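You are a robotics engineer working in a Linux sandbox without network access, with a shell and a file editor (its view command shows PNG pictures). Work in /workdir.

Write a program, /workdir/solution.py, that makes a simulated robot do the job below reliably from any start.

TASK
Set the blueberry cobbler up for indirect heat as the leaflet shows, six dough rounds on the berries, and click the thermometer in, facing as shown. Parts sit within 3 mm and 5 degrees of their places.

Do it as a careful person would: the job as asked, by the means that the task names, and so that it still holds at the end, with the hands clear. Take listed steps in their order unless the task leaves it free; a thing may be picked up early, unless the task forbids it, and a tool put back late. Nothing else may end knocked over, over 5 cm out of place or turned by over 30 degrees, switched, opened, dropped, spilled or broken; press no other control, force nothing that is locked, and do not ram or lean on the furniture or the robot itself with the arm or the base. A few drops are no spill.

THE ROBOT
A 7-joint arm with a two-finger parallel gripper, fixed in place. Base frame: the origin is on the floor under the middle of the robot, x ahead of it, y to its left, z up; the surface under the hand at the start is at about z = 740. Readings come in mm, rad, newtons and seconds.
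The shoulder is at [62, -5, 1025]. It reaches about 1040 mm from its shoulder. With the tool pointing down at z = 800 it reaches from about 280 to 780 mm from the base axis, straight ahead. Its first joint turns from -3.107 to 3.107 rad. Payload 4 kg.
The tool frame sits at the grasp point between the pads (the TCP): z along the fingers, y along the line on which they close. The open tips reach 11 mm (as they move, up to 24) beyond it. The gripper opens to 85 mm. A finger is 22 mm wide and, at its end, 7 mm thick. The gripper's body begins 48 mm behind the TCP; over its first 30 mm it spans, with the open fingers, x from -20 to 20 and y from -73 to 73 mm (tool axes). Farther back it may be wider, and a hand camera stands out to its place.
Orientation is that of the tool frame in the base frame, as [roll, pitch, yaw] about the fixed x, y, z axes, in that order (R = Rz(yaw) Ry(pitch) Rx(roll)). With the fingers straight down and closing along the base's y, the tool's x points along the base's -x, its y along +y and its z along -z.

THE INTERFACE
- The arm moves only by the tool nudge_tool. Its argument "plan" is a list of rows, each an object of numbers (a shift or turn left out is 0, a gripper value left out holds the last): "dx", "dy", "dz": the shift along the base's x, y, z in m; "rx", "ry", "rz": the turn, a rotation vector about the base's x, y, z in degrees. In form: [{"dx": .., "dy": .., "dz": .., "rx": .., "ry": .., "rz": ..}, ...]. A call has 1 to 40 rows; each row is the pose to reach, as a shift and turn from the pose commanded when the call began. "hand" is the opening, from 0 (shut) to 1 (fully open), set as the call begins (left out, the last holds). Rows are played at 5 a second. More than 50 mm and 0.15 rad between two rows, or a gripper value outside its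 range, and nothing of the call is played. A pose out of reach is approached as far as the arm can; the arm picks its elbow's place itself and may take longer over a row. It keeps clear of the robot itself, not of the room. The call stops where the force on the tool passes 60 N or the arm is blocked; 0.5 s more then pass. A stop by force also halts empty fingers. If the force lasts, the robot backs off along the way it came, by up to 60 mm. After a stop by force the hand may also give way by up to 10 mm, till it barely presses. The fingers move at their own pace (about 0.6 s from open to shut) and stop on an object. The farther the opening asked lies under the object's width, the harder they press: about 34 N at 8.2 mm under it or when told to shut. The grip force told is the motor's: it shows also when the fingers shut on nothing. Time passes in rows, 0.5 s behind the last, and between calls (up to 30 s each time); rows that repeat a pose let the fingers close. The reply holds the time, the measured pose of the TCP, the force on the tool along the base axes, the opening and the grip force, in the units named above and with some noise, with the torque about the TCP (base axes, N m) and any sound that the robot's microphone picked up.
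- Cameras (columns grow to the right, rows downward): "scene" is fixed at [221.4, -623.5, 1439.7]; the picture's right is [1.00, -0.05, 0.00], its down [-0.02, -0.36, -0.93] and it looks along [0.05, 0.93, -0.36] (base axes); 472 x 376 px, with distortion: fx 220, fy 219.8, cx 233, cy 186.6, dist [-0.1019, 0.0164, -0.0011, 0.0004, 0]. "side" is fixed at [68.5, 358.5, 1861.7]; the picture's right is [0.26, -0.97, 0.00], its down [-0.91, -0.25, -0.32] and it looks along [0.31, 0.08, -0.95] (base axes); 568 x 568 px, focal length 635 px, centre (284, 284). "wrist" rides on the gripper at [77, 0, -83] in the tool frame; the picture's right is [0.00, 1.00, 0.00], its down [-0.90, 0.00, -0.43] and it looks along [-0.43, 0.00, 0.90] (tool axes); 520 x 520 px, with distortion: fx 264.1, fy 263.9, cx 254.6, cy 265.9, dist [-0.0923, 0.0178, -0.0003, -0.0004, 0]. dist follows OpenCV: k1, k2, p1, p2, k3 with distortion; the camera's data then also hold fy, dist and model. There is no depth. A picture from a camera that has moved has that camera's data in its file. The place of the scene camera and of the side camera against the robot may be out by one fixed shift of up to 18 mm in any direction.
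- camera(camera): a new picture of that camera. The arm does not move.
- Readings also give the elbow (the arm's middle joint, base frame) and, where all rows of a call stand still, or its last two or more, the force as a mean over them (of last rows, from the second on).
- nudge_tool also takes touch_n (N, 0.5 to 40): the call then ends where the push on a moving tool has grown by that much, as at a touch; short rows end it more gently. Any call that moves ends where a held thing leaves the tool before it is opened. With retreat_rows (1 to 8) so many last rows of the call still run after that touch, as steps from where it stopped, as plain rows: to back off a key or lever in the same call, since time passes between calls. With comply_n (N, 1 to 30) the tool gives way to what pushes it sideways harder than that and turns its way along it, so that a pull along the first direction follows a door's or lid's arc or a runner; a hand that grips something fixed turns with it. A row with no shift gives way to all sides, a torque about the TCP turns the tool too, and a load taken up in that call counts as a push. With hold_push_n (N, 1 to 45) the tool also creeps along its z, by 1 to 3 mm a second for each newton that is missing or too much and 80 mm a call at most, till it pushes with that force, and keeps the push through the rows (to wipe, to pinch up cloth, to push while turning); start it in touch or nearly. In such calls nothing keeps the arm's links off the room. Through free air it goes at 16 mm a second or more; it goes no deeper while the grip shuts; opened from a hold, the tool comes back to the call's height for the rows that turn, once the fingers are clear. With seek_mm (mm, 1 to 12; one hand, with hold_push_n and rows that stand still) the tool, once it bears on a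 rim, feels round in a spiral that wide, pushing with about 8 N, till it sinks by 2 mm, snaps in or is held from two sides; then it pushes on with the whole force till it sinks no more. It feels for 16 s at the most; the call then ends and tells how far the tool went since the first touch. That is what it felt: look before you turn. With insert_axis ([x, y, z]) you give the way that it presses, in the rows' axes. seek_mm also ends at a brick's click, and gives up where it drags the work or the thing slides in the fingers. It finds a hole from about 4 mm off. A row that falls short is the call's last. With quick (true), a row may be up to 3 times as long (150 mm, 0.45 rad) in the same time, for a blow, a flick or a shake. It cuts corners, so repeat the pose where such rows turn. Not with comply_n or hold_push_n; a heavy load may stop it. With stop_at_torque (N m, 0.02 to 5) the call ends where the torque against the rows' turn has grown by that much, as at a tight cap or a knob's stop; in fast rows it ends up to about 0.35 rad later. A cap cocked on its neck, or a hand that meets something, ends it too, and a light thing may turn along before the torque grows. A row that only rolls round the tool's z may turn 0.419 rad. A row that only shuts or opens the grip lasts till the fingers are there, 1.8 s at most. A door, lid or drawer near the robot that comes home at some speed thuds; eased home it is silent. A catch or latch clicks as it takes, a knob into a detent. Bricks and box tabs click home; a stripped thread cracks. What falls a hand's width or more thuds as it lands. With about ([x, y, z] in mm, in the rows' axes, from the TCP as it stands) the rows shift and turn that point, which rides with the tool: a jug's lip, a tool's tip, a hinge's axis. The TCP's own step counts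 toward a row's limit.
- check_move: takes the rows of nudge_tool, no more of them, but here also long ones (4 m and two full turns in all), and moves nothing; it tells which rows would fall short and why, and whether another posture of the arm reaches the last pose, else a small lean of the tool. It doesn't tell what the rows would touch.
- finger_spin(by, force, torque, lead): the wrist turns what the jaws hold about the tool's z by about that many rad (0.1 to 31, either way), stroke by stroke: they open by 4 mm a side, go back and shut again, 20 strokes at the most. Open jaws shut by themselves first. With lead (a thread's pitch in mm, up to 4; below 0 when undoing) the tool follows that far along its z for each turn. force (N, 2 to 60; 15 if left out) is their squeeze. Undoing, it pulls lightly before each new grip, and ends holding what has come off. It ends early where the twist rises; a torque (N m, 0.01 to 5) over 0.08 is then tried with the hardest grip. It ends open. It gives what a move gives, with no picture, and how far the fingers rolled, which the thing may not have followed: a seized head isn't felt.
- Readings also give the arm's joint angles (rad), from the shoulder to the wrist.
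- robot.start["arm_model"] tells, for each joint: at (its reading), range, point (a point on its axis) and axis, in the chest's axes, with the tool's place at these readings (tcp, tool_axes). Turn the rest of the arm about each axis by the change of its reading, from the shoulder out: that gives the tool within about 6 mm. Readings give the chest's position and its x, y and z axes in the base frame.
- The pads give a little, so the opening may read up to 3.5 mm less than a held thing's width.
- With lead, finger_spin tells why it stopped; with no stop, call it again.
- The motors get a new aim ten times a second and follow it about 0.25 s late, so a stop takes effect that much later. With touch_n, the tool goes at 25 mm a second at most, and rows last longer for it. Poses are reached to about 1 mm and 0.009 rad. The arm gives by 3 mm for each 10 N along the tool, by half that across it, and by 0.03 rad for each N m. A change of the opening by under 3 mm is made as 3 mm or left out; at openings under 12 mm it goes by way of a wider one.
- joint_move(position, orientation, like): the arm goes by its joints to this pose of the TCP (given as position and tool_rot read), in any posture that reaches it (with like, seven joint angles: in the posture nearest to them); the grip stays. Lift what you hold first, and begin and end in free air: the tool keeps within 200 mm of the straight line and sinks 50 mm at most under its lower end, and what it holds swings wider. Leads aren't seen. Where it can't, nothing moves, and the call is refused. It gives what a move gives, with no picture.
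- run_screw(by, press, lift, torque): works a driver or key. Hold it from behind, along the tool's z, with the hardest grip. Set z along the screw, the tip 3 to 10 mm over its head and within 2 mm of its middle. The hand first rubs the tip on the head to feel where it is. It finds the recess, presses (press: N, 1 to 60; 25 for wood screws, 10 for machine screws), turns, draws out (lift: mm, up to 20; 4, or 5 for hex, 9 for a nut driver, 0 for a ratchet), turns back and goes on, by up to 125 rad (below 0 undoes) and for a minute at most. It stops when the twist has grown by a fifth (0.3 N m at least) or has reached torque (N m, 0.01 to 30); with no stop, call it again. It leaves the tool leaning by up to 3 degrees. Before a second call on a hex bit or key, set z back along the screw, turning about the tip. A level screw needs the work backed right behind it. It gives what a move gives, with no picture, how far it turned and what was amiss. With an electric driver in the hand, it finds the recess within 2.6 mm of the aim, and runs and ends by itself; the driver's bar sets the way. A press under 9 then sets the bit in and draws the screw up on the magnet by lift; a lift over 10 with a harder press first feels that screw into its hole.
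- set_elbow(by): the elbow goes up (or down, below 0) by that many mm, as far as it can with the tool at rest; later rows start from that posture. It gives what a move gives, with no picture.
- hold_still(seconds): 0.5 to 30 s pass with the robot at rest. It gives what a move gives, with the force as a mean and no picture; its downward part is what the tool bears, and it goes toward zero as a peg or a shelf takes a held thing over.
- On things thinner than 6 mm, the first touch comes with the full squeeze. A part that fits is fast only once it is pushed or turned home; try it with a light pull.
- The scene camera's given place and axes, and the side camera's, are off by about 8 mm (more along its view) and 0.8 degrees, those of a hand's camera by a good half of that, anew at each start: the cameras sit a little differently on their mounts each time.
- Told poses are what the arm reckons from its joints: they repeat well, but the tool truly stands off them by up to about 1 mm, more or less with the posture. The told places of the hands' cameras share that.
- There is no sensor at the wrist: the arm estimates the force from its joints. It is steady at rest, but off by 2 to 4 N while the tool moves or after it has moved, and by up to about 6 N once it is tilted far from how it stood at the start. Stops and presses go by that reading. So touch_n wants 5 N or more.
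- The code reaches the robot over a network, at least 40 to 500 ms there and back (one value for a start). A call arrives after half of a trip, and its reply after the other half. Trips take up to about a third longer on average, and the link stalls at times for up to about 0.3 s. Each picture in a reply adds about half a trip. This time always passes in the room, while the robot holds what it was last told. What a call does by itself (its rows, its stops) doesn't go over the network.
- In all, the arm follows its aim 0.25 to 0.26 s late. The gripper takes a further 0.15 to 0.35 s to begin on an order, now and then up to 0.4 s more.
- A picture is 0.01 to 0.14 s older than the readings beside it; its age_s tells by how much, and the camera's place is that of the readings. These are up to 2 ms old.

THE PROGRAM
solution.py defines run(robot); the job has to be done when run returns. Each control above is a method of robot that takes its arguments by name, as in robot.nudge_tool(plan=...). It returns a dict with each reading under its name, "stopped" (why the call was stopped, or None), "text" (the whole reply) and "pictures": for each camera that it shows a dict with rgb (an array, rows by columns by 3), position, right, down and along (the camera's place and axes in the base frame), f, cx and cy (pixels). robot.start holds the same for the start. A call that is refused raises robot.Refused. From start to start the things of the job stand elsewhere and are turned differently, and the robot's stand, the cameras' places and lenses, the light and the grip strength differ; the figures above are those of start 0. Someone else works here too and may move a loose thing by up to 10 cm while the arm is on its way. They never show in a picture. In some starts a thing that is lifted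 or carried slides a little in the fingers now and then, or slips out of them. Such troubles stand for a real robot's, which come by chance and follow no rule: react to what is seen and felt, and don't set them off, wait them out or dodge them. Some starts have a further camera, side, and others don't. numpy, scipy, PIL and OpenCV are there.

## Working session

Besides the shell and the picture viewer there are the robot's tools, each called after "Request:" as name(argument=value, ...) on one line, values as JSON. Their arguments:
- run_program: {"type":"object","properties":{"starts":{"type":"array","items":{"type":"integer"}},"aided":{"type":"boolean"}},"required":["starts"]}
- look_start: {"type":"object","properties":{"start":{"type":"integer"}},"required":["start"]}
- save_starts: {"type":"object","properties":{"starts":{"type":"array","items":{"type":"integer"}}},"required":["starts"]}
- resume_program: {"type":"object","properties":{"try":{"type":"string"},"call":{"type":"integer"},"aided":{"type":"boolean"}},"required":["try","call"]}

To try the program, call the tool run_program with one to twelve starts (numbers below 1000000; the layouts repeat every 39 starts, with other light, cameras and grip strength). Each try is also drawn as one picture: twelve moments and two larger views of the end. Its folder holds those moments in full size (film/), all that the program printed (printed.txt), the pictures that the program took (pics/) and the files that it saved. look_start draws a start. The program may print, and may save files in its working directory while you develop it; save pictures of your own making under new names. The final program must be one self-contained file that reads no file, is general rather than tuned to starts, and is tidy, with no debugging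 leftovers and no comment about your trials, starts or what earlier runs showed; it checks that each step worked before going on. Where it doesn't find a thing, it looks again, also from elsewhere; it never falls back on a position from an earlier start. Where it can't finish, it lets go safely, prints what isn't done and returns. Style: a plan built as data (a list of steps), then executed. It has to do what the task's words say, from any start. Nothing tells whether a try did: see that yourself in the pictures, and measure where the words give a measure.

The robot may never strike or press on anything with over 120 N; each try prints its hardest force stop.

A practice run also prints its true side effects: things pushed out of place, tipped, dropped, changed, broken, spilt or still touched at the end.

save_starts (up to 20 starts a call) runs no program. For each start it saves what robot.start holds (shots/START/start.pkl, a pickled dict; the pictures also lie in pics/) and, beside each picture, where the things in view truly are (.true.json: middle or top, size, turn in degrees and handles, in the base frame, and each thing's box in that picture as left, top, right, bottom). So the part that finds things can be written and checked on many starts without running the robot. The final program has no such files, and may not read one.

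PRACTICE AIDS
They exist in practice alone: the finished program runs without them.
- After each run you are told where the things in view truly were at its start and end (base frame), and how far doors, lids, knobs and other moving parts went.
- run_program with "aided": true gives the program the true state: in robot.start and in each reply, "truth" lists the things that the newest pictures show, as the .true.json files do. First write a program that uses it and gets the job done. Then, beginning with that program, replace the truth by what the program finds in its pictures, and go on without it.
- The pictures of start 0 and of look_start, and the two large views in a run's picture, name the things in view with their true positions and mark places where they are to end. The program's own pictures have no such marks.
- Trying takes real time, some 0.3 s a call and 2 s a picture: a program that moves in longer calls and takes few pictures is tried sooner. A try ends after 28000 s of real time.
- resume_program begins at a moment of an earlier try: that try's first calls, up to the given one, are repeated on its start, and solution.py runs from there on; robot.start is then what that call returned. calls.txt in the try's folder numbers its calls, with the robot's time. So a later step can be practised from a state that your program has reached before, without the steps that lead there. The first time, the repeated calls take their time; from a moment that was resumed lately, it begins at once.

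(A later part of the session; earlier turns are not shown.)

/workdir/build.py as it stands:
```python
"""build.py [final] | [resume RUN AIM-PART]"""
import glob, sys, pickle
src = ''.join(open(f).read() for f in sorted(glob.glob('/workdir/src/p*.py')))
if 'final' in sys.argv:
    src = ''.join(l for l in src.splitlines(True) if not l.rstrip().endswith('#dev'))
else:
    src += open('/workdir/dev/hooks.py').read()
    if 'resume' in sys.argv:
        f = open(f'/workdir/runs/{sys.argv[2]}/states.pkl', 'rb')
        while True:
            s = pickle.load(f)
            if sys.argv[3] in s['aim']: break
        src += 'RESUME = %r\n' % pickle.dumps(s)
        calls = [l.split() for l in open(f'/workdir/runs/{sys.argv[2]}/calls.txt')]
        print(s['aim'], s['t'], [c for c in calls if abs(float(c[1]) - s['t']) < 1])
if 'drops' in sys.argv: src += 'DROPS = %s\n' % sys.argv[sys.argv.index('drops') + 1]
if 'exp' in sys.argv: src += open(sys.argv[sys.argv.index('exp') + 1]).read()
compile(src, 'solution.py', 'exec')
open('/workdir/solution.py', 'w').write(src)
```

Request:
run_program(starts=[100,95,103,104,105,106,107,108], aided=true)

```text
start 100: the program ran to its end; ended at 752 s after 420 calls; force stops 0; side effects: none; picture: runs/050_start100/film.png
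truly, at the start (base frame, mm): iron baking grate middle [486.0, 443.0, 757.0], turned -88.0 degrees; heat shield middle [448.0, 744.0, 750.0], turned 7.0 degrees; wire trivet middle [529.0, 53.0, 755.0], turned -114.0 degrees; blueberry dish middle [315.0, 21.0, 766.0], turned 99.0 degrees; dough round middle [254.0, 810.0, 750.0], turned 155.0 degrees; dough round middle [256.0, 455.0, 758.0], turned -67.0 degrees; dough round middle [245.0, 360.0, 758.0], turned -144.0 degrees; dough round middle [324.0, 558.0, 758.0], turned 91.0 degrees; dough round middle [459.0, 245.0, 750.0], turned -153.0 degrees; dough round middle [324.0, 325.0, 755.0], turned -109.0 degrees; grate thermometer middle [231.0, 540.0, 755.0], turned 160.0 degrees; gas valve middle [415.0, -150.0, 764.0], turned -73.0 degrees; gas valve middle [485.0, -150.0, 764.0], turned -56.0 degrees; gas valve middle [345.0, -150.0, 764.0], turned -90.0 degrees; sealing washer middle [473.0, -235.0, 762.0], turned -90.0 degrees; sealing washer middle [415.0, -235.0, 762.0], turned -90.0 degrees
truly, at the end (base frame, mm): iron baking grate middle [486.0, 443.0, 757.0], turned -88.0 degrees; heat shield middle [485.0, 458.0, 767.0], turned 92.0 degrees; wire trivet middle [485.0, 459.0, 776.0], turned -88.0 degrees; blueberry dish middle [486.0, 457.0, 817.0], turned -88.0 degrees; dough round middle [457.0, 457.0, 835.0], turned 82.0 degrees; dough round middle [511.0, 515.0, 835.0], turned -88.0 degrees; dough round middle [459.0, 400.0, 835.0], turned -170.0 degrees; dough round middle [512.0, 459.0, 835.0], turned 39.0 degrees; dough round middle [515.0, 404.0, 835.0], turned -144.0 degrees; dough round middle [455.0, 513.0, 835.0], turned -84.0 degrees; grate thermometer middle [412.0, 310.0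, 798.0], turned -88.0 degrees; floured board middle [293.0, 455.0, 744.0], turned -90.0 degrees; leaflet middle [713.0, 430.0, 873.0], turned -91.0 degrees; wooden block middle [275.0, 685.0, 751.0], turned -90.0 degrees
Done.

start 95: the program ran to its end; ended at 948 s after 408 calls; force stops 0; side effects: none; picture: runs/050_start95/film.png
truly, at the start (base frame, mm): iron baking grate middle [452.0, -440.0, 757.0], turned 176.0 degrees; heat shield middle [726.0, -448.0, 750.0], turned 77.0 degrees; wire trivet middle [70.0, -608.0, 755.0], turned -161.0 degrees; blueberry dish middle [138.0, -270.0, 766.0], turned -174.0 degrees; dough round middle [528.0, -215.0, 758.0], turned 177.0 degrees; dough round middle [433.0, -188.0, 758.0], turned -85.0 degrees; dough round middle [341.0, -180.0, 758.0], turned -100.0 degrees; dough round middle [524.0, -289.0, 758.0], turned -114.0 degrees; dough round middle [414.0, -275.0, 758.0], turned -100.0 degrees; dough round middle [340.0, -291.0, 758.0], turned 16.0 degrees; grate thermometer middle [590.0, -191.0, 752.0], turned -77.0 degrees; floured board middle [450.0, -247.0, 744.0], turned 177.0 degrees; wooden block middle [685.0, -225.0, 751.0], turned -180.0 degrees
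truly, at the end (base frame, mm): iron baking grate middle [452.0, -440.0, 757.0], turned 176.0 degrees; heat shield middle [468.0, -442.0, 767.0], turned -4.0 degrees; wire trivet middle [467.0, -442.0, 776.0], turned 176.0 degrees; blueberry dish middle [467.0, -440.0, 817.0], turned -4.0 degrees; dough round middle [410.0, -465.0, 835.0], turned -150.0 degrees; dough round middle [524.0, -417.0, 835.0], turned -104.0 degrees; dough round middle [469.0, -414.0, 835.0], turned -169.0 degrees; dough round middle [464.0, -469.0, 835.0], turned -156.0 degrees; dough round middle [412.0, -410.0, 835.0], turned -111.0 degrees; dough round middle [520.0, -474.0, 835.0], turned -62.0 degrees; grate thermometer middle [328.0, -354.0, 798.0], turned 176.0 degrees; floured board middle [450.0, -248.0, 744.0], turned 177.0 degrees; wooden block middle [685.0, -225.0, 751.0], turned -180.0 degrees; leaflet middle [483.0, -699.0, 873.0], turned 179.0 degrees
Trouble with the trivet in the shield: the trivet isn't where it was.
Trouble with the trivet in the shield: the trivet isn't in the fingers.
Trouble with the thermometer clicked in, facing the front: the thermometer isn't in the fingers.
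Done.

start 103: the program ran to its end; ended at 574 s after 289 calls; force stops 0; side effects: none; picture: runs/050_start103/film.png
truly, at the start (base frame, mm): iron baking grate middle [535.0, -430.0, 757.0], turned -180.0 degrees; heat shield middle [818.0, -470.0, 750.0], turned 4.0 degrees; wire trivet middle [191.0, -533.0, 755.0], turned -118.0 degrees; blueberry dish middle [216.0, -254.0, 766.0], turned 176.0 degrees; dough round middle [717.0, -249.0, 750.0], turned 5.0 degrees; dough round middle [544.0, -185.0, 758.0], turned 68.0 degrees; dough round middle [414.0, -200.0, 750.0], turned -144.0 degrees; dough round middle [732.0, -337.0, 750.0], turned -22.0 degrees; dough round middle [555.0, -280.0, 758.0], turned -88.0 degrees; dough round middle [422.0, -285.0, 754.0], turned -27.0 degrees; grate thermometer middle [738.0, -155.0, 747.0], turned -22.0 degrees; gas valve middle [-50.0, -435.0, 764.0], turned -146.0 degrees; gas valve middle [-50.0, -365.0, 764.0], turned -163.0 degrees; gas valve middle [-50.0, -295.0, 764.0], turned 180.0 degrees; sealing washer middle [-135.0, -423.0, 762.0], turned -180.0 degrees; peg board middle [-135.0, -365.0, 753.0], turned 180.0 degrees
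truly, at the end (base frame, mm): iron baking grate middle [535.0, -430.0, 757.0], turned -180.0 degrees; heat shield middle [550.0, -431.0, 767.0], turned 0.0 degrees; wire trivet middle [549.0, -430.0, 776.0], turned -179.0 degrees; blueberry dish middle [549.0, -431.0, 817.0], turned 0.0 degrees; dough round middle [493.0, -459.0, 835.0], turned -107.0 degrees; dough round middle [548.0, -403.0, 835.0], turned 8.0 degrees; dough round middle [604.0, -403.0, 835.0], turned 179.0 degrees; dough round middle [549.0, -459.0, 835.0], turned -75.0 degrees; dough round middle [493.0, -403.0, 835.0], turned -102.0 degrees; dough round middle [606.0, -459.0, 835.0], turned 78.0 degrees; grate thermometer middle [405.0, -352.0, 798.0], turned -180.0 degrees; floured board middle [555.0, -243.0, 744.0], turned 180.0 degrees; leaflet middle [556.0, -678.0, 873.0], turned 178.0 degrees; wooden block middle [785.0, -225.0, 751.0], turned -180.0 degrees
Done.

start 104: the program ran to its end; ended at 558 s after 287 calls; force stops 0; side effects: none; picture: runs/050_start104/film.png
truly, at the start (base frame, mm): iron baking grate middle [535.0, -430.0, 757.0], turned -180.0 degrees; heat shield middle [796.0, -413.0, 750.0], turned -91.0 degrees; wire trivet middle [190.0, -642.0, 755.0], turned -69.0 degrees; blueberry dish middle [212.0, -273.0, 766.0], turned 175.0 degrees; dough round middle [686.0, -176.0, 755.0], turned -11.0 degrees; dough round middle [555.0, -171.0, 757.0], turned 60.0 degrees; dough round middle [406.0, -289.0, 750.0], turned -14.0 degrees; dough round middle [655.0, -271.0, 758.0], turned -110.0 degrees; dough round middle [558.0, -258.0, 758.0], turned 48.0 degrees; dough round middle [481.0, -295.0, 758.0], turned -169.0 degrees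; grate thermometer middle [886.0, -229.0, 748.0], turned 139.0 degrees; floured board middle [559.0, -239.0, 744.0], turned -178.0 degrees
truly, at the end (base frame, mm): iron baking grate middle [535.0, -430.0, 757.0], turned -180.0 degrees; heat shield middle [549.0, -430.0, 767.0], turned 0.0 degrees; wire trivet middle [550.0, -430.0, 776.0], turned 0.0 degrees; blueberry dish middle [549.0, -429.0, 817.0], turned 0.0 degrees; dough round middle [549.0, -402.0, 835.0], turned -71.0 degrees; dough round middle [605.0, -402.0, 835.0], turned -35.0 degrees; dough round middle [606.0, -459.0, 835.0], turned 76.0 degrees; dough round middle [493.0, -401.0, 835.0], turned -125.0 degrees; dough round middle [549.0, -458.0, 835.0], turned -4.0 degrees; dough round middle [493.0, -458.0, 835.0], turned -132.0 degrees; grate thermometer middle [404.0, -352.0, 798.0], turned -180.0 degrees; floured board middle [559.0, -239.0, 744.0], turned -178.0 degrees; leaflet middle [581.0, -689.0, 873.0], turned 174.0 degrees; wooden block middle [785.0, -225.0, 751.0], turned -180.0 degrees
Done.

start 105: the program ran to its end; ended at 588 s after 306 calls; force stops 0; side effects: none; picture: runs/050_start105/film.png
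truly, at the start (base frame, mm): iron baking grate middle [530.0, 435.0, 757.0], turned -90.0 degrees; heat shield middle [489.0, 754.0, 750.0], turned -175.0 degrees; wire trivet middle [550.0, 143.0, 755.0], turned -90.0 degrees; blueberry dish middle [366.0, 127.0, 766.0], turned -85.0 degrees; dough round middle [302.0, 508.0, 758.0], turned -94.0 degrees; dough round middle [384.0, 548.0, 756.0], turned -76.0 degrees; dough round middle [364.0, 307.0, 757.0], turned 166.0 degrees; dough round middle [521.0, 621.0, 750.0], turned 76.0 degrees; dough round middle [306.0, 366.0, 758.0], turned -100.0 degrees; dough round middle [278.0, 594.0, 750.0], turned 81.0 degrees; grate thermometer middle [322.0, 449.0, 756.0], turned 34.0 degrees; floured board middle [334.0, 430.0, 744.0], turned -94.0 degrees; leaflet middle [758.0, 437.0, 873.0], turned -86.0 degrees
truly, at the end (base frame, mm): iron baking grate middle [530.0, 435.0, 757.0], turned -90.0 degrees; heat shield middle [529.0, 449.0, 767.0], turned -90.0 degrees; wire trivet middle [530.0, 449.0, 776.0], turned -90.0 degrees; blueberry dish middle [530.0, 449.0, 817.0], turned 90.0 degrees; dough round middle [557.0, 394.0, 835.0], turned -40.0 degrees; dough round middle [558.0, 448.0, 835.0], turned -118.0 degrees; dough round middle [502.0, 505.0, 835.0], turned 158.0 degrees; dough round middle [558.0, 506.0, 835.0], turned 128.0 degrees; dough round middle [502.0, 394.0, 835.0], turned -70.0 degrees; dough round middle [503.0, 449.0, 835.0], turned 20.0 degrees; grate thermometer middle [452.0, 305.0, 798.0], turned -89.0 degrees; floured board middle [334.0, 430.0, 744.0], turned -94.0 degrees; leaflet middle [758.0, 437.0, 873.0], turned -86.0 degrees; wooden block middle [325.0, 685.0, 751.0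], turned -90.0 degrees
Done.

start 106: the program ran to its end; ended at 661 s after 320 calls; force stops 0; side effects: none; picture: runs/050_start106/film.png
truly, at the start (base frame, mm): iron baking grate middle [528.0, -498.0, 757.0], turned -178.0 degrees; heat shield middle [828.0, -471.0, 750.0], turned -117.0 degrees; wire trivet middle [164.0, -642.0, 755.0], turned 174.0 degrees; blueberry dish middle [206.0, -321.0, 766.0], turned -164.0 degrees; dough round middle [675.0, -225.0, 757.0], turned 107.0 degrees; dough round middle [577.0, -220.0, 756.0], turned -66.0 degrees; dough round middle [479.0, -256.0, 758.0], turned -134.0 degrees; dough round middle [631.0, -330.0, 758.0], turned -111.0 degrees; dough round middle [555.0, -330.0, 758.0], turned -88.0 degrees; dough round middle [486.0, -342.0, 758.0], turned 110.0 degrees; grate thermometer middle [902.0, -266.0, 748.0], turned -46.0 degrees; floured board middle [555.0, -293.0, 744.0], turned 180.0 degrees; wooden block middle [785.0, -275.0, 751.0], turned -180.0 degrees
truly, at the end (base frame, mm): iron baking grate middle [528.0, -498.0, 757.0], turned -178.0 degrees; heat shield middle [541.0, -498.0, 767.0], turned -177.0 degrees; wire trivet middle [542.0, -498.0, 776.0], turned -178.0 degrees; blueberry dish middle [542.0, -496.0, 817.0], turned 3.0 degrees; dough round middle [540.0, -469.0, 835.0], turned 38.0 degrees; dough round middle [597.0, -465.0, 835.0], turned -144.0 degrees; dough round middle [485.0, -470.0, 835.0], turned -101.0 degrees; dough round middle [543.0, -525.0, 835.0], turned -154.0 degrees; dough round middle [599.0, -522.0, 835.0], turned -100.0 degrees; dough round middle [488.0, -526.0, 835.0], turned 97.0 degrees; grate thermometer middle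 [394.0, -425.0, 798.0], turned -177.0 degrees; floured board middle [555.0, -293.0, 744.0], turned 180.0 degrees; leaflet middle [529.0, -739.0, 873.0], turned 180.0 degrees; wooden block middle [785.0, -275.0, 751.0], turned -180.0 degrees
Done.

start 107: the program ran to its end; ended at 742 s after 385 calls; force stops 0; side effects: none; picture: runs/050_start107/film.png
truly, at the start (base frame, mm): iron baking grate middle [539.0, 467.0, 757.0], turned -89.0 degrees; heat shield middle [528.0, 784.0, 750.0], turned 88.0 degrees; wire trivet middle [664.0, 91.0, 755.0], turned -151.0 degrees; blueberry dish middle [365.0, 162.0, 766.0], turned -96.0 degrees; dough round middle [371.0, 577.0, 758.0], turned -144.0 degrees; dough round middle [269.0, 509.0, 756.0], turned 114.0 degrees; dough round middle [284.0, 373.0, 754.0], turned -64.0 degrees; dough round middle [400.0, 676.0, 750.0], turned 4.0 degrees; dough round middle [341.0, 466.0, 758.0], turned 178.0 degrees; dough round middle [395.0, 396.0, 758.0], turned 9.0 degrees; grate thermometer middle [295.0, 635.0, 753.0], turned 161.0 degrees; floured board middle [343.0, 505.0, 744.0], turned -90.0 degrees; gas valve middle [465.0, -100.0, 764.0], turned -73.0 degrees; gas valve middle [395.0, -100.0, 764.0], turned -90.0 degrees; gas valve middle [535.0, -100.0, 764.0], turned -56.0 degrees
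truly, at the end (base frame, mm): iron baking grate middle [539.0, 467.0, 757.0], turned -89.0 degrees; heat shield middle [540.0, 481.0, 767.0], turned 91.0 degrees; wire trivet middle [541.0, 482.0, 776.0], turned -88.0 degrees; blueberry dish middle [539.0, 482.0, 817.0], turned 92.0 degrees; dough round middle [510.0, 536.0, 835.0], turned -120.0 degrees; dough round middle [514.0, 425.0, 835.0], turned 68.0 degrees; dough round middle [510.0, 480.0, 835.0], turned 43.0 degrees; dough round middle [566.0, 538.0, 835.0], turned -10.0 degrees; dough round middle [567.0, 483.0, 835.0], turned 135.0 degrees; dough round middle [569.0, 426.0, 835.0], turned 4.0 degrees; grate thermometer middle [464.0, 335.0, 798.0], turned -89.0 degrees; floured board middle [343.0, 505.0, 744.0], turned -90.0 degrees; leaflet middle [792.0, 490.0, 873.0], turned -84.0 degrees; wooden block middle [325.0, 735.0, 751.0], turned -90.0 degrees
Trouble with the dish on the trivet: the dish isn't in the fingers.
Trouble with the front right dough round: the dough round isn't in the fingers.
Done.

start 108: the program ran to its end; ended at 676 s after 295 calls; force stops 0; side effects: none; picture: runs/050_start108/film.png
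truly, at the start (base frame, mm): iron baking grate middle [530.0, -440.0, 757.0], turned -179.0 degrees; heat shield middle [815.0, -415.0, 750.0], turned -85.0 degrees; wire trivet middle [232.0, -514.0, 755.0], turned -163.0 degrees; blueberry dish middle [228.0, -280.0, 766.0], turned -174.0 degrees; dough round middle [710.0, -209.0, 750.0], turned -78.0 degrees; dough round middle [546.0, -204.0, 758.0], turned -157.0 degrees; dough round middle [470.0, -204.0, 758.0], turned -134.0 degrees; dough round middle [648.0, -278.0, 758.0], turned 93.0 degrees; dough round middle [630.0, -192.0, 758.0], turned -87.0 degrees; dough round middle [564.0, -286.0, 758.0], turned -109.0 degrees; grate thermometer middle [890.0, -233.0, 748.0], turned -92.0 degrees; floured board middle [546.0, -241.0, 744.0], turned -180.0 degrees; wooden block middle [785.0, -225.0, 751.0], turned -180.0 degrees
truly, at the end (base frame, mm): iron baking grate middle [530.0, -440.0, 757.0], turned -179.0 degrees; heat shield middle [544.0, -439.0, 767.0], turned 1.0 degrees; wire trivet middle [544.0, -439.0, 776.0], turned -179.0 degrees; blueberry dish middle [543.0, -439.0, 817.0], turned 1.0 degrees; dough round middle [488.0, -468.0, 835.0], turned -106.0 degrees; dough round middle [543.0, -468.0, 835.0], turned 153.0 degrees; dough round middle [600.0, -466.0, 835.0], turned -148.0 degrees; dough round middle [542.0, -412.0, 835.0], turned 42.0 degrees; dough round middle [598.0, -409.0, 835.0], turned -72.0 degrees; dough round middle [487.0, -412.0, 835.0], turned -116.0 degrees; grate thermometer middle [397.0, -365.0, 798.0], turned -178.0 degrees; floured board middle [546.0, -241.0, 744.0], turned -180.0 degrees; leaflet middle [604.0, -676.0, 873.0], turned 177.0 degrees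; wooden block middle [785.0, -225.0, 751.0], turned -180.0 degrees
Done.
```

```bash
cd /workdir; python3 dev/rep.py 050 | cut -c1-190 | grep -v "grip \|rounds \|snap" | head -90; grep -h "beneath" runs/050*/log.txt | cut -c1-150
```

```text
##### 050_start100 == None t 752.20
dish on the trivet t  #35 sits dish (0 0) 0.79 miss 2.16 [-0.9  2. ] err [-0.8  1.3  0.9] yaw 0.3 truetilt 0
dish on the trivet t  #42 sits dish (0 0) 0.84 miss 2.66 [-2.5 -1. ] err [-0.4  0.9  0.9] yaw 0.3 truetilt 0
front left dough roun #62 sits dough round (-56 -28) 0.90 miss 2.73 [-1.6  1.6] err [-1.   0.8  0.9] yaw 0.0 truetilt 0
front right dough rou #81 sits dough round (56 -28) 0.89 miss 2.61 [-1.1  0.9] err [-0.2  1.   0.9] yaw 0.0 truetilt 0
  END shi 1.1 z767 a0 | tri 2.1 z776 a0 | dis 0.5 z817 a0 | rou 1.1 z835 | rou 1.2 z835 | rou 0.5 z835 | rou 1.8 z835 | rou 2.0 z835 | rou 1.2 z835 | the 0.6 z798 a0
##### 050_start103 == None t 573.50
dish on the trivet t  #27 hold (0.64 False [1.2 0.  2.8] [ 1.6 -0.2  0.2]) 4.50 27.90 err [ 0.8 -1.5 -3.1] yaw -0.7 truetilt 2
thermometer clicked i #79 hold (0.64 True [ 0.1 -0.3 -2.1] [ 0.  -5.6 -0.5]) 46.10 31.00 err [-0.3 -2.2 -0.6] yaw -3.3 truetilt 2
  END shi 1.4 z767 a0 | tri 0.0 z776 a1 | dis 1.0 z817 a0 | rou 1.0 z835 | rou 1.4 z835 | rou 1.4 z835 | rou 1.0 z835 | rou 1.0 z835 | rou 1.4 z835 | the 0.5 z798 a0
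##### 050_start104 == None t 557.90
thermometer clicked i #73 hold (0.86 True [-0.1  0.5  0.4] [-0.2 -0.9  4.7]) 45.60 39.10 err [ 0.1 -0.8 -0.4] yaw 1.7 truetilt 114
  END shi 0.0 z767 a0 | tri 1.0 z776 a0 | dis 1.0 z817 a0 | rou 0.0 z835 | rou 0.0 z835 | rou 1.4 z835 | rou 1.0 z835 | rou 0.0 z835 | rou 0.0 z835 | the 0.5 z798 a0
##### 050_start105 == None t 587.60
heat shield on the gr nudge 97.50 stopped in row 6: the force on the tool changed by ()  (5.41 0.43) (0.30 1.30 2.70) 3.10 25.40
dish on the trivet t  #28 sits dish (0 0) 0.84 miss 2.24 [-1.6 -1.6] err [ 0.4 -1.5 -0.2] yaw -0.0 truetilt 0
  END shi 1.0 z767 a0 | tri 0.0 z776 a0 | dis 0.0 z817 a0 | rou 1.4 z835 | rou 1.0 z835 | rou 0.0 z835 | rou 1.0 z835 | rou 1.0 z835 | rou 1.0 z835 | the 0.5 z798 a1
##### 050_start106 == None t 660.50
heat shield on the gr #14 hold (0.75 False [0. 0. 0.] [-0.2 -0.1  0.3]) 3.10 26.60 err [-0.1  2.8  4. ] yaw -1.3 truetilt 2
trivet in the shield  #24 near trivet [ 538.8 -496.7  760.9] tilt 0.0 err [-2.2  0.3 -0.1] yaw -0.5 truetilt 0
back middle dough rou #60 sits dish (0 0) 0.88 miss 2.41 [-0.5  1.6] err [-1.1  1.6  1.7] yaw -0.7 truetilt 0
  END shi 1.1 z767 a1 | tri 0.5 z776 a0 | dis 1.5 z817 a1 | rou 1.1 z835 | rou 2.6 z835 | rou 1.5 z835 | rou 0.5 z835 | rou 1.5 z835 | rou 1.8 z835 | the 0.9 z798 a1
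##### 050_start107 == None t 741.80
trivet in the shield  #27 hold (0.74 False [-0.2 -0.   1.6] [-0.2  0.2 -0.1]) 48.00 40.10 err [-0.7 -0.5 -3.2] yaw -0.4 truetilt 0
dish on the trivet t  #33 hold (0.65 False [-0.2 -0.7  0. ] [-0.7  0.9 -0.3]) 3.60 36.10 err [-1.4 -2.2 -3.1] yaw 0.1 truetilt 1
dish on the trivet t  nudge 198.00 stopped in row 11: the held thing left the tool; t ()  (223.22 150.09) (-1.30 -0.20 0.10) 0.00 31.90
dish on the trivet t  lost 0.00 31.90
dish on the trivet t  !! Trouble with the dish on the trivet: the dish isn't in the fingers.
dish on the trivet t  #40 sits dish (0 0) 0.82 miss 3.62 [ 0.9 -3.5] err [-0.6 -1.3 -1.8] yaw -0.0 truetilt 0
front right dough rou nudge 411.10 stopped in row 10: the held thing left the tool; t ()  (15.02 0.93) (-0.40 0.80 1.30) 42.80 0.10
front right dough rou lost 42.80 0.10
front right dough rou !! Trouble with the front right dough round: the dough round isn't in the fingers.
front right dough rou #71 near dough round [370.6 462.  764. ] tilt 25.0 err [-1.4 -1.  -4. ] yaw 0.0 truetilt 34
back middle dough rou #82 down 0.39 -2.57
thermometer clicked i #100 near thermometer [299.6 648.2 747.8] tilt 9.6 err [-0.3 -1.2 -2.6] yaw 0.3 truetilt 99
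  END shi 1.2 z767 a0 | tri 2.5 z776 a1 | dis 1.0 z817 a1 | rou 0.5 z835 | rou 2.3 z835 | rou 0.9 z835 | rou 0.6 z835 | rou 1.5 z835 | rou 1.4 z835 | the 0.7 z798 a0
##### 050_start108 == None t 675.00
front right dough rou #47 sits dough round (56 -28) 0.89 miss 2.27 [-2.2  0.5] err [-0.8 -0.3  0.1] yaw 0.0 truetilt 0
  END shi 0.8 z767 a0 | tri 0.8 z776 a0 | dis 1.3 z817 a0 | rou 0.9 z835 | rou 1.5 z835 | rou 0.9 z835 | rou 1.5 z835 | rou 2.3 z835 | rou 0.9 z835 | the 1.4 z798 a1
##### 050_start95 == None t 946.60
trivet in the shield  !! Trouble with the trivet in the shield: the trivet isn't where it was.
trivet in the shield  nudge 222.60 stopped in row 7: the held thing left the tool; th ()  (8.02 0.00) (-3.70 1.00 1.50) 30.00 0.00
trivet in the shield  lost 30.00 0.00
trivet in the shield  !! Trouble with the trivet in the shield: the trivet isn't in the fingers.
trivet in the shield  nudge 276.20 stopped in row 4: the force on the tool changed by ()  (7.56 0.15) (-1.10 0.80 -1.70) 48.00 34.60
dish on the trivet t  nudge 368.20 stopped in row 7: the force on the tool changed by ()  (5.55 0.50) (-1.20 -1.50 -2.20) 4.00 31.90
dish on the trivet t  #52 sits dish (0 0) 0.77 miss 3.32 [-2.4 -2.3] err [-1.6 -1.1 -0.4] yaw -0.0 truetilt 0
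thermometer clicked i nudge 772.20 stopped in row 14: the held thing left the tool; t ()  (38.56 35.29) (-2.60 1.90 -0.10) 30.40 0.00
thermometer clicked i lost 30.40 0.00
thermometer clicked i !! Trouble with the thermometer clicked in, facing the front: the thermometer isn't in the fingers.
  END shi 2.3 z767 a0 | tri 1.5 z776 a0 | dis 1.4 z817 a0 | rou 1.9 z835 | rou 0.2 z835 | rou 1.4 z835 | rou 0.1 z835 | rou 0.9 z835 | rou 1.2 z835 | the 1.2 z798 a0 TILT2
  #22 beneath heat shield 0.78 [ 0.6 -0.1] miss 1.15 err [-0.5  1.2 -0.6] yaw -0.3 truetilt 0 before err [-0.4  1.9 -0.6] yaw -0.2 truetilt 0
  #29 beneath heat shield 0.64 [-0.   0.8] miss 0.92 err [ 0.2  1.3 -0.6] yaw -0.3 truetilt 0 before err [-0.5  1.2 -0.6] yaw -0.3 truetilt 0
  #36 beneath trivet 1.00 [ 1.2 -0.3] miss 0.96 err [-1.2 -0.6  0.9] yaw -0.2 truetilt 0 before err [-1.   0.6  0.9] yaw -0.2 truetilt 0
  #43 beneath trivet 0.84 [-0.1 -0. ] miss 0.79 err [-1.2 -0.4  0.9] yaw -0.3 truetilt 0 before err [-1.2 -0.6  0.9] yaw -0.2 truetilt 0
  #50 beneath trivet 0.97 [ 0.3 -1.2] miss 2.07 err [-1.4 -0.8  0.9] yaw -0.2 truetilt 0 before err [-0.2 -0.4  0.9] yaw -0.3 truetilt 0
  #22 beneath heat shield 0.87 [-0.1  0. ] miss 0.84 err [-0.4  0.3 -0.3] yaw 0.3 truetilt 0 before err [-0.5  0.4 -0.3] yaw 0.3 truetilt 0
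  #29 beneath trivet 0.97 [ 0.3 -0.2] miss 1.56 err [-0.8  0.  -0.5] yaw -0.3 truetilt 0 before err [-0.5 -0.1 -0.5] yaw -0.2 truetilt 0
  #22 beneath heat shield 0.90 [-0.1  0.4] miss 0.81 err [-0.6  0.1 -1.2] yaw -0.0 truetilt 0 before err [-0.8  0.5 -1.2] yaw -0.1 truetilt 0
  #29 beneath trivet 0.96 [0.1 0.7] miss 0.69 err [-0.9  0.  -1.4] yaw -0.1 truetilt 0 before err [-0.8  0.7 -1.4] yaw -0.1 truetilt 0
  #22 beneath heat shield 0.82 [-0.  -0.4] miss 1.24 err [-0.5  0.1 -0. ] yaw -0.2 truetilt 0 before err [-0.1  0.1 -0. ] yaw -0.2 truetilt 0
  #29 beneath trivet 1.00 [-0.  -0.1] miss 1.45 err [-0.5 -1.  -0.2] yaw -0.0 truetilt 0 before err [-0.4 -1.  -0.2] yaw 0.1 truetilt 0
  #36 beneath trivet 1.00 [-0.2  0.2] miss 1.44 err [-0.3 -0.8 -0.2] yaw 0.1 truetilt 0 before err [-0.5 -1.  -0.2] yaw -0.0 truetilt 0
  #22 beneath heat shield 0.87 [-0.3 -0. ] miss 0.67 err [-0.6  1.1  0.1] yaw -0.4 truetilt 0 before err [-0.9  1.   0.1] yaw -0.3 truetilt 0
  #29 beneath heat shield 0.86 [0.  0.2] miss 0.58 err [-0.6  0.9  0.1] yaw -0.5 truetilt 0 before err [-0.6  1.1  0.1] yaw -0.4 truetilt 0
  #36 beneath trivet 0.97 [0.4 0.3] miss 0.61 err [-1.8  0.9 -0.1] yaw 0.2 truetilt 0 before err [-1.4  1.2 -0.1] yaw 0.2 truetilt 0
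  #22 beneath heat shield 0.85 [-0.2 -0.1] miss 0.75 err [-0.8 -1.3 -2.8] yaw 0.2 truetilt 0 before err [-0.8 -1.5 -2.8] yaw 0.5 truetilt 0
  #29 beneath heat shield 0.84 [1.1 0.1] miss 0.82 err [-0.7 -1.4 -2.7] yaw 0.3 truetilt 0 before err [-0.8 -0.3 -2.8] yaw 0.2 truetilt 0
  #41 beneath trivet 1.00 [-0.5  0.5] miss 1.23 err [-0.4 -1.3 -1.8] yaw -0.2 truetilt 0 before err [-0.8 -1.8 -1.8] yaw -0.4 truetilt 0
  #48 beneath trivet 0.97 [0.1 1.1] miss 2.31 err [-0.2 -1.4 -1.8] yaw 0.5 truetilt 0 before err [-1.4 -1.3 -1.8] yaw 0.8 truetilt 0
  #22 beneath heat shield 0.82 [-0.4 -0. ] miss 0.55 err [-0.8  0.4  0.3] yaw 0.5 truetilt 0 before err [-1.2  0.3  0.3] yaw 0.5 truetilt 0
  #29 beneath trivet 1.00 [-0.1 -0.2] miss 1.40 err [-1.8  0.5  0.1] yaw 0.6 truetilt 0 before err [-1.9  0.3  0.1] yaw 0.6 truetilt 0
  #28 beneath heat shield 0.81 [-0.  0.] miss 1.68 err [-1.1 -0.7 -1.6] yaw -0.2 truetilt 0 before err [-1.2 -0.7 -1.6] yaw 0.0 truetilt 0
  #39 beneath heat shield 0.74 [ 0.1 -0.4] miss 1.46 err [-1.2 -0.3 -1.6] yaw -0.1 truetilt 0 before err [-1.1 -0.7 -1.6] yaw -0.2 truetilt 0
  #46 beneath heat shield 0.73 [-0.3  0.2] miss 1.72 err [-0.9 -0.5 -1.6] yaw 0.1 truetilt 0 before err [-1.2 -0.3 -1.6] yaw -0.1 truetilt 0
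  #53 beneath trivet 1.00 [-0.4 -0.1] miss 1.32 err [-1.   0.2 -0.4] yaw -0.1 truetilt 0 before err [-1.4  0.1 -0.4] yaw -0.2 truetilt 0
  #60 beneath trivet 0.99 [0.  0.8] miss 1.18 err [-1.1 -0.6 -0.4] yaw -0.2 truetilt 0 before err [-1.   0.2 -0.4] yaw -0.1 truetilt 0
```

```bash
cd /workdir; grep -n -B3 -A3 "isn't where" runs/050_start95/log.txt | cut -c1-170; tail -22 runs/050_start95/log.txt | cut -c1-150; cp -r src dev/src_ctx9_a; python3 build.py final; python3 dev/lint.py; wc -l solution.py; grep -n "truth\|#dev\|open(" solution.py; cp solution.py dev/final_051.py
```

```text
54-  #19 there trivet 92 0.88 (0.39 0.11)
55-  #19 near trivet [  69.  -607.7  739.4] tilt 0.0 err [-1.   0.3 -0.6] yaw 0.1 truetilt 0
56-  #20 there trivet 66 0.32 (2.35 0.51)
57:!! Trouble with the trivet in the shield: the trivet isn't where it was.
58-    seek trivet (0.84 0.75 0.67 0.66 0.58 0.57)
59-    seek trivet (0.93 0.93 0.93 0.64 0.62 0.23)
60-  #22 top trivet [  63.  -670.7  739.4] tilt 0.0 err [-1.   0.3 -0.6] yaw -0.0 truetilt 0
  shut 46.00 35.00 (-0.40 2.20 5.10) [0.7 0.2 0.2]
  #117 hold (0.68 False [-0.6 -0.2  0.3] [0.  0.6 0.6]) 46.00 35.00 err [ 0.1 -0.3  0.2] yaw 0.6 truetilt 91
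  way 13.92
  #118 hold (0.84 False [-0.4 -0.6 -1.8] [ 0.1 -0.4 -0.7]) 46.00 34.60 err [ 0.2 -2.7  0.1] yaw -63.1 truetilt 0
  socket 0.60 [-0.4 -1.3  0. ] False
  touch [-0.7 -0.1  2. ] (-1.50 0.00 6.20)
  worked in [-0.8 -0.7 -0.7] (-3.20 1.10 9.60)
  #119 hold (0.56 False [ 0.1 -0.1 -0.5] [-0.  -0.1 -1.7]) 46.00 34.70 err [-0.4 -2.3 -0.8] yaw 74.0 truetilt 2
  tip [  0.4  -2.4 -10.7] 1.80
  shut 14.00 34.90 (-1.20 2.60 3.10) [ 0.2 -1.1  0.6]
  press 110.44 [0. 0.] (-5.70 2.90 8.40) False
  press 110.34 [-0.1 -0.5] (-5.90 3.80 12.20) False
  press 109.84 [-0.3 -0.5] (-6.70 3.00 15.20) False
  press 108.84 [ 0.4 -0.5] (-7.10 1.70 17.90) False
    nudge 937.00 None (heard: snap)  (1.58 0.31) (-4.90 0.00 15.50) 14.00 34.40
  press 105.54 [ 0.  -0.9] (-4.90 0.00 15.50) False
  press 105.54 [ 0.3 -0.5] (-3.40 -0.10 17.60) False
== the last look over the cobbler t 943.10
  grate 0.89 (0.45 0.07)
  #120 sits dough round (-56 28) 0.85 miss 2.00 [-0.4 -0.7] err [-0.8 -0.1 -0.4] yaw 0.0 truetilt 0
== None t 946.60
!! Done.
1847 solution.py
```

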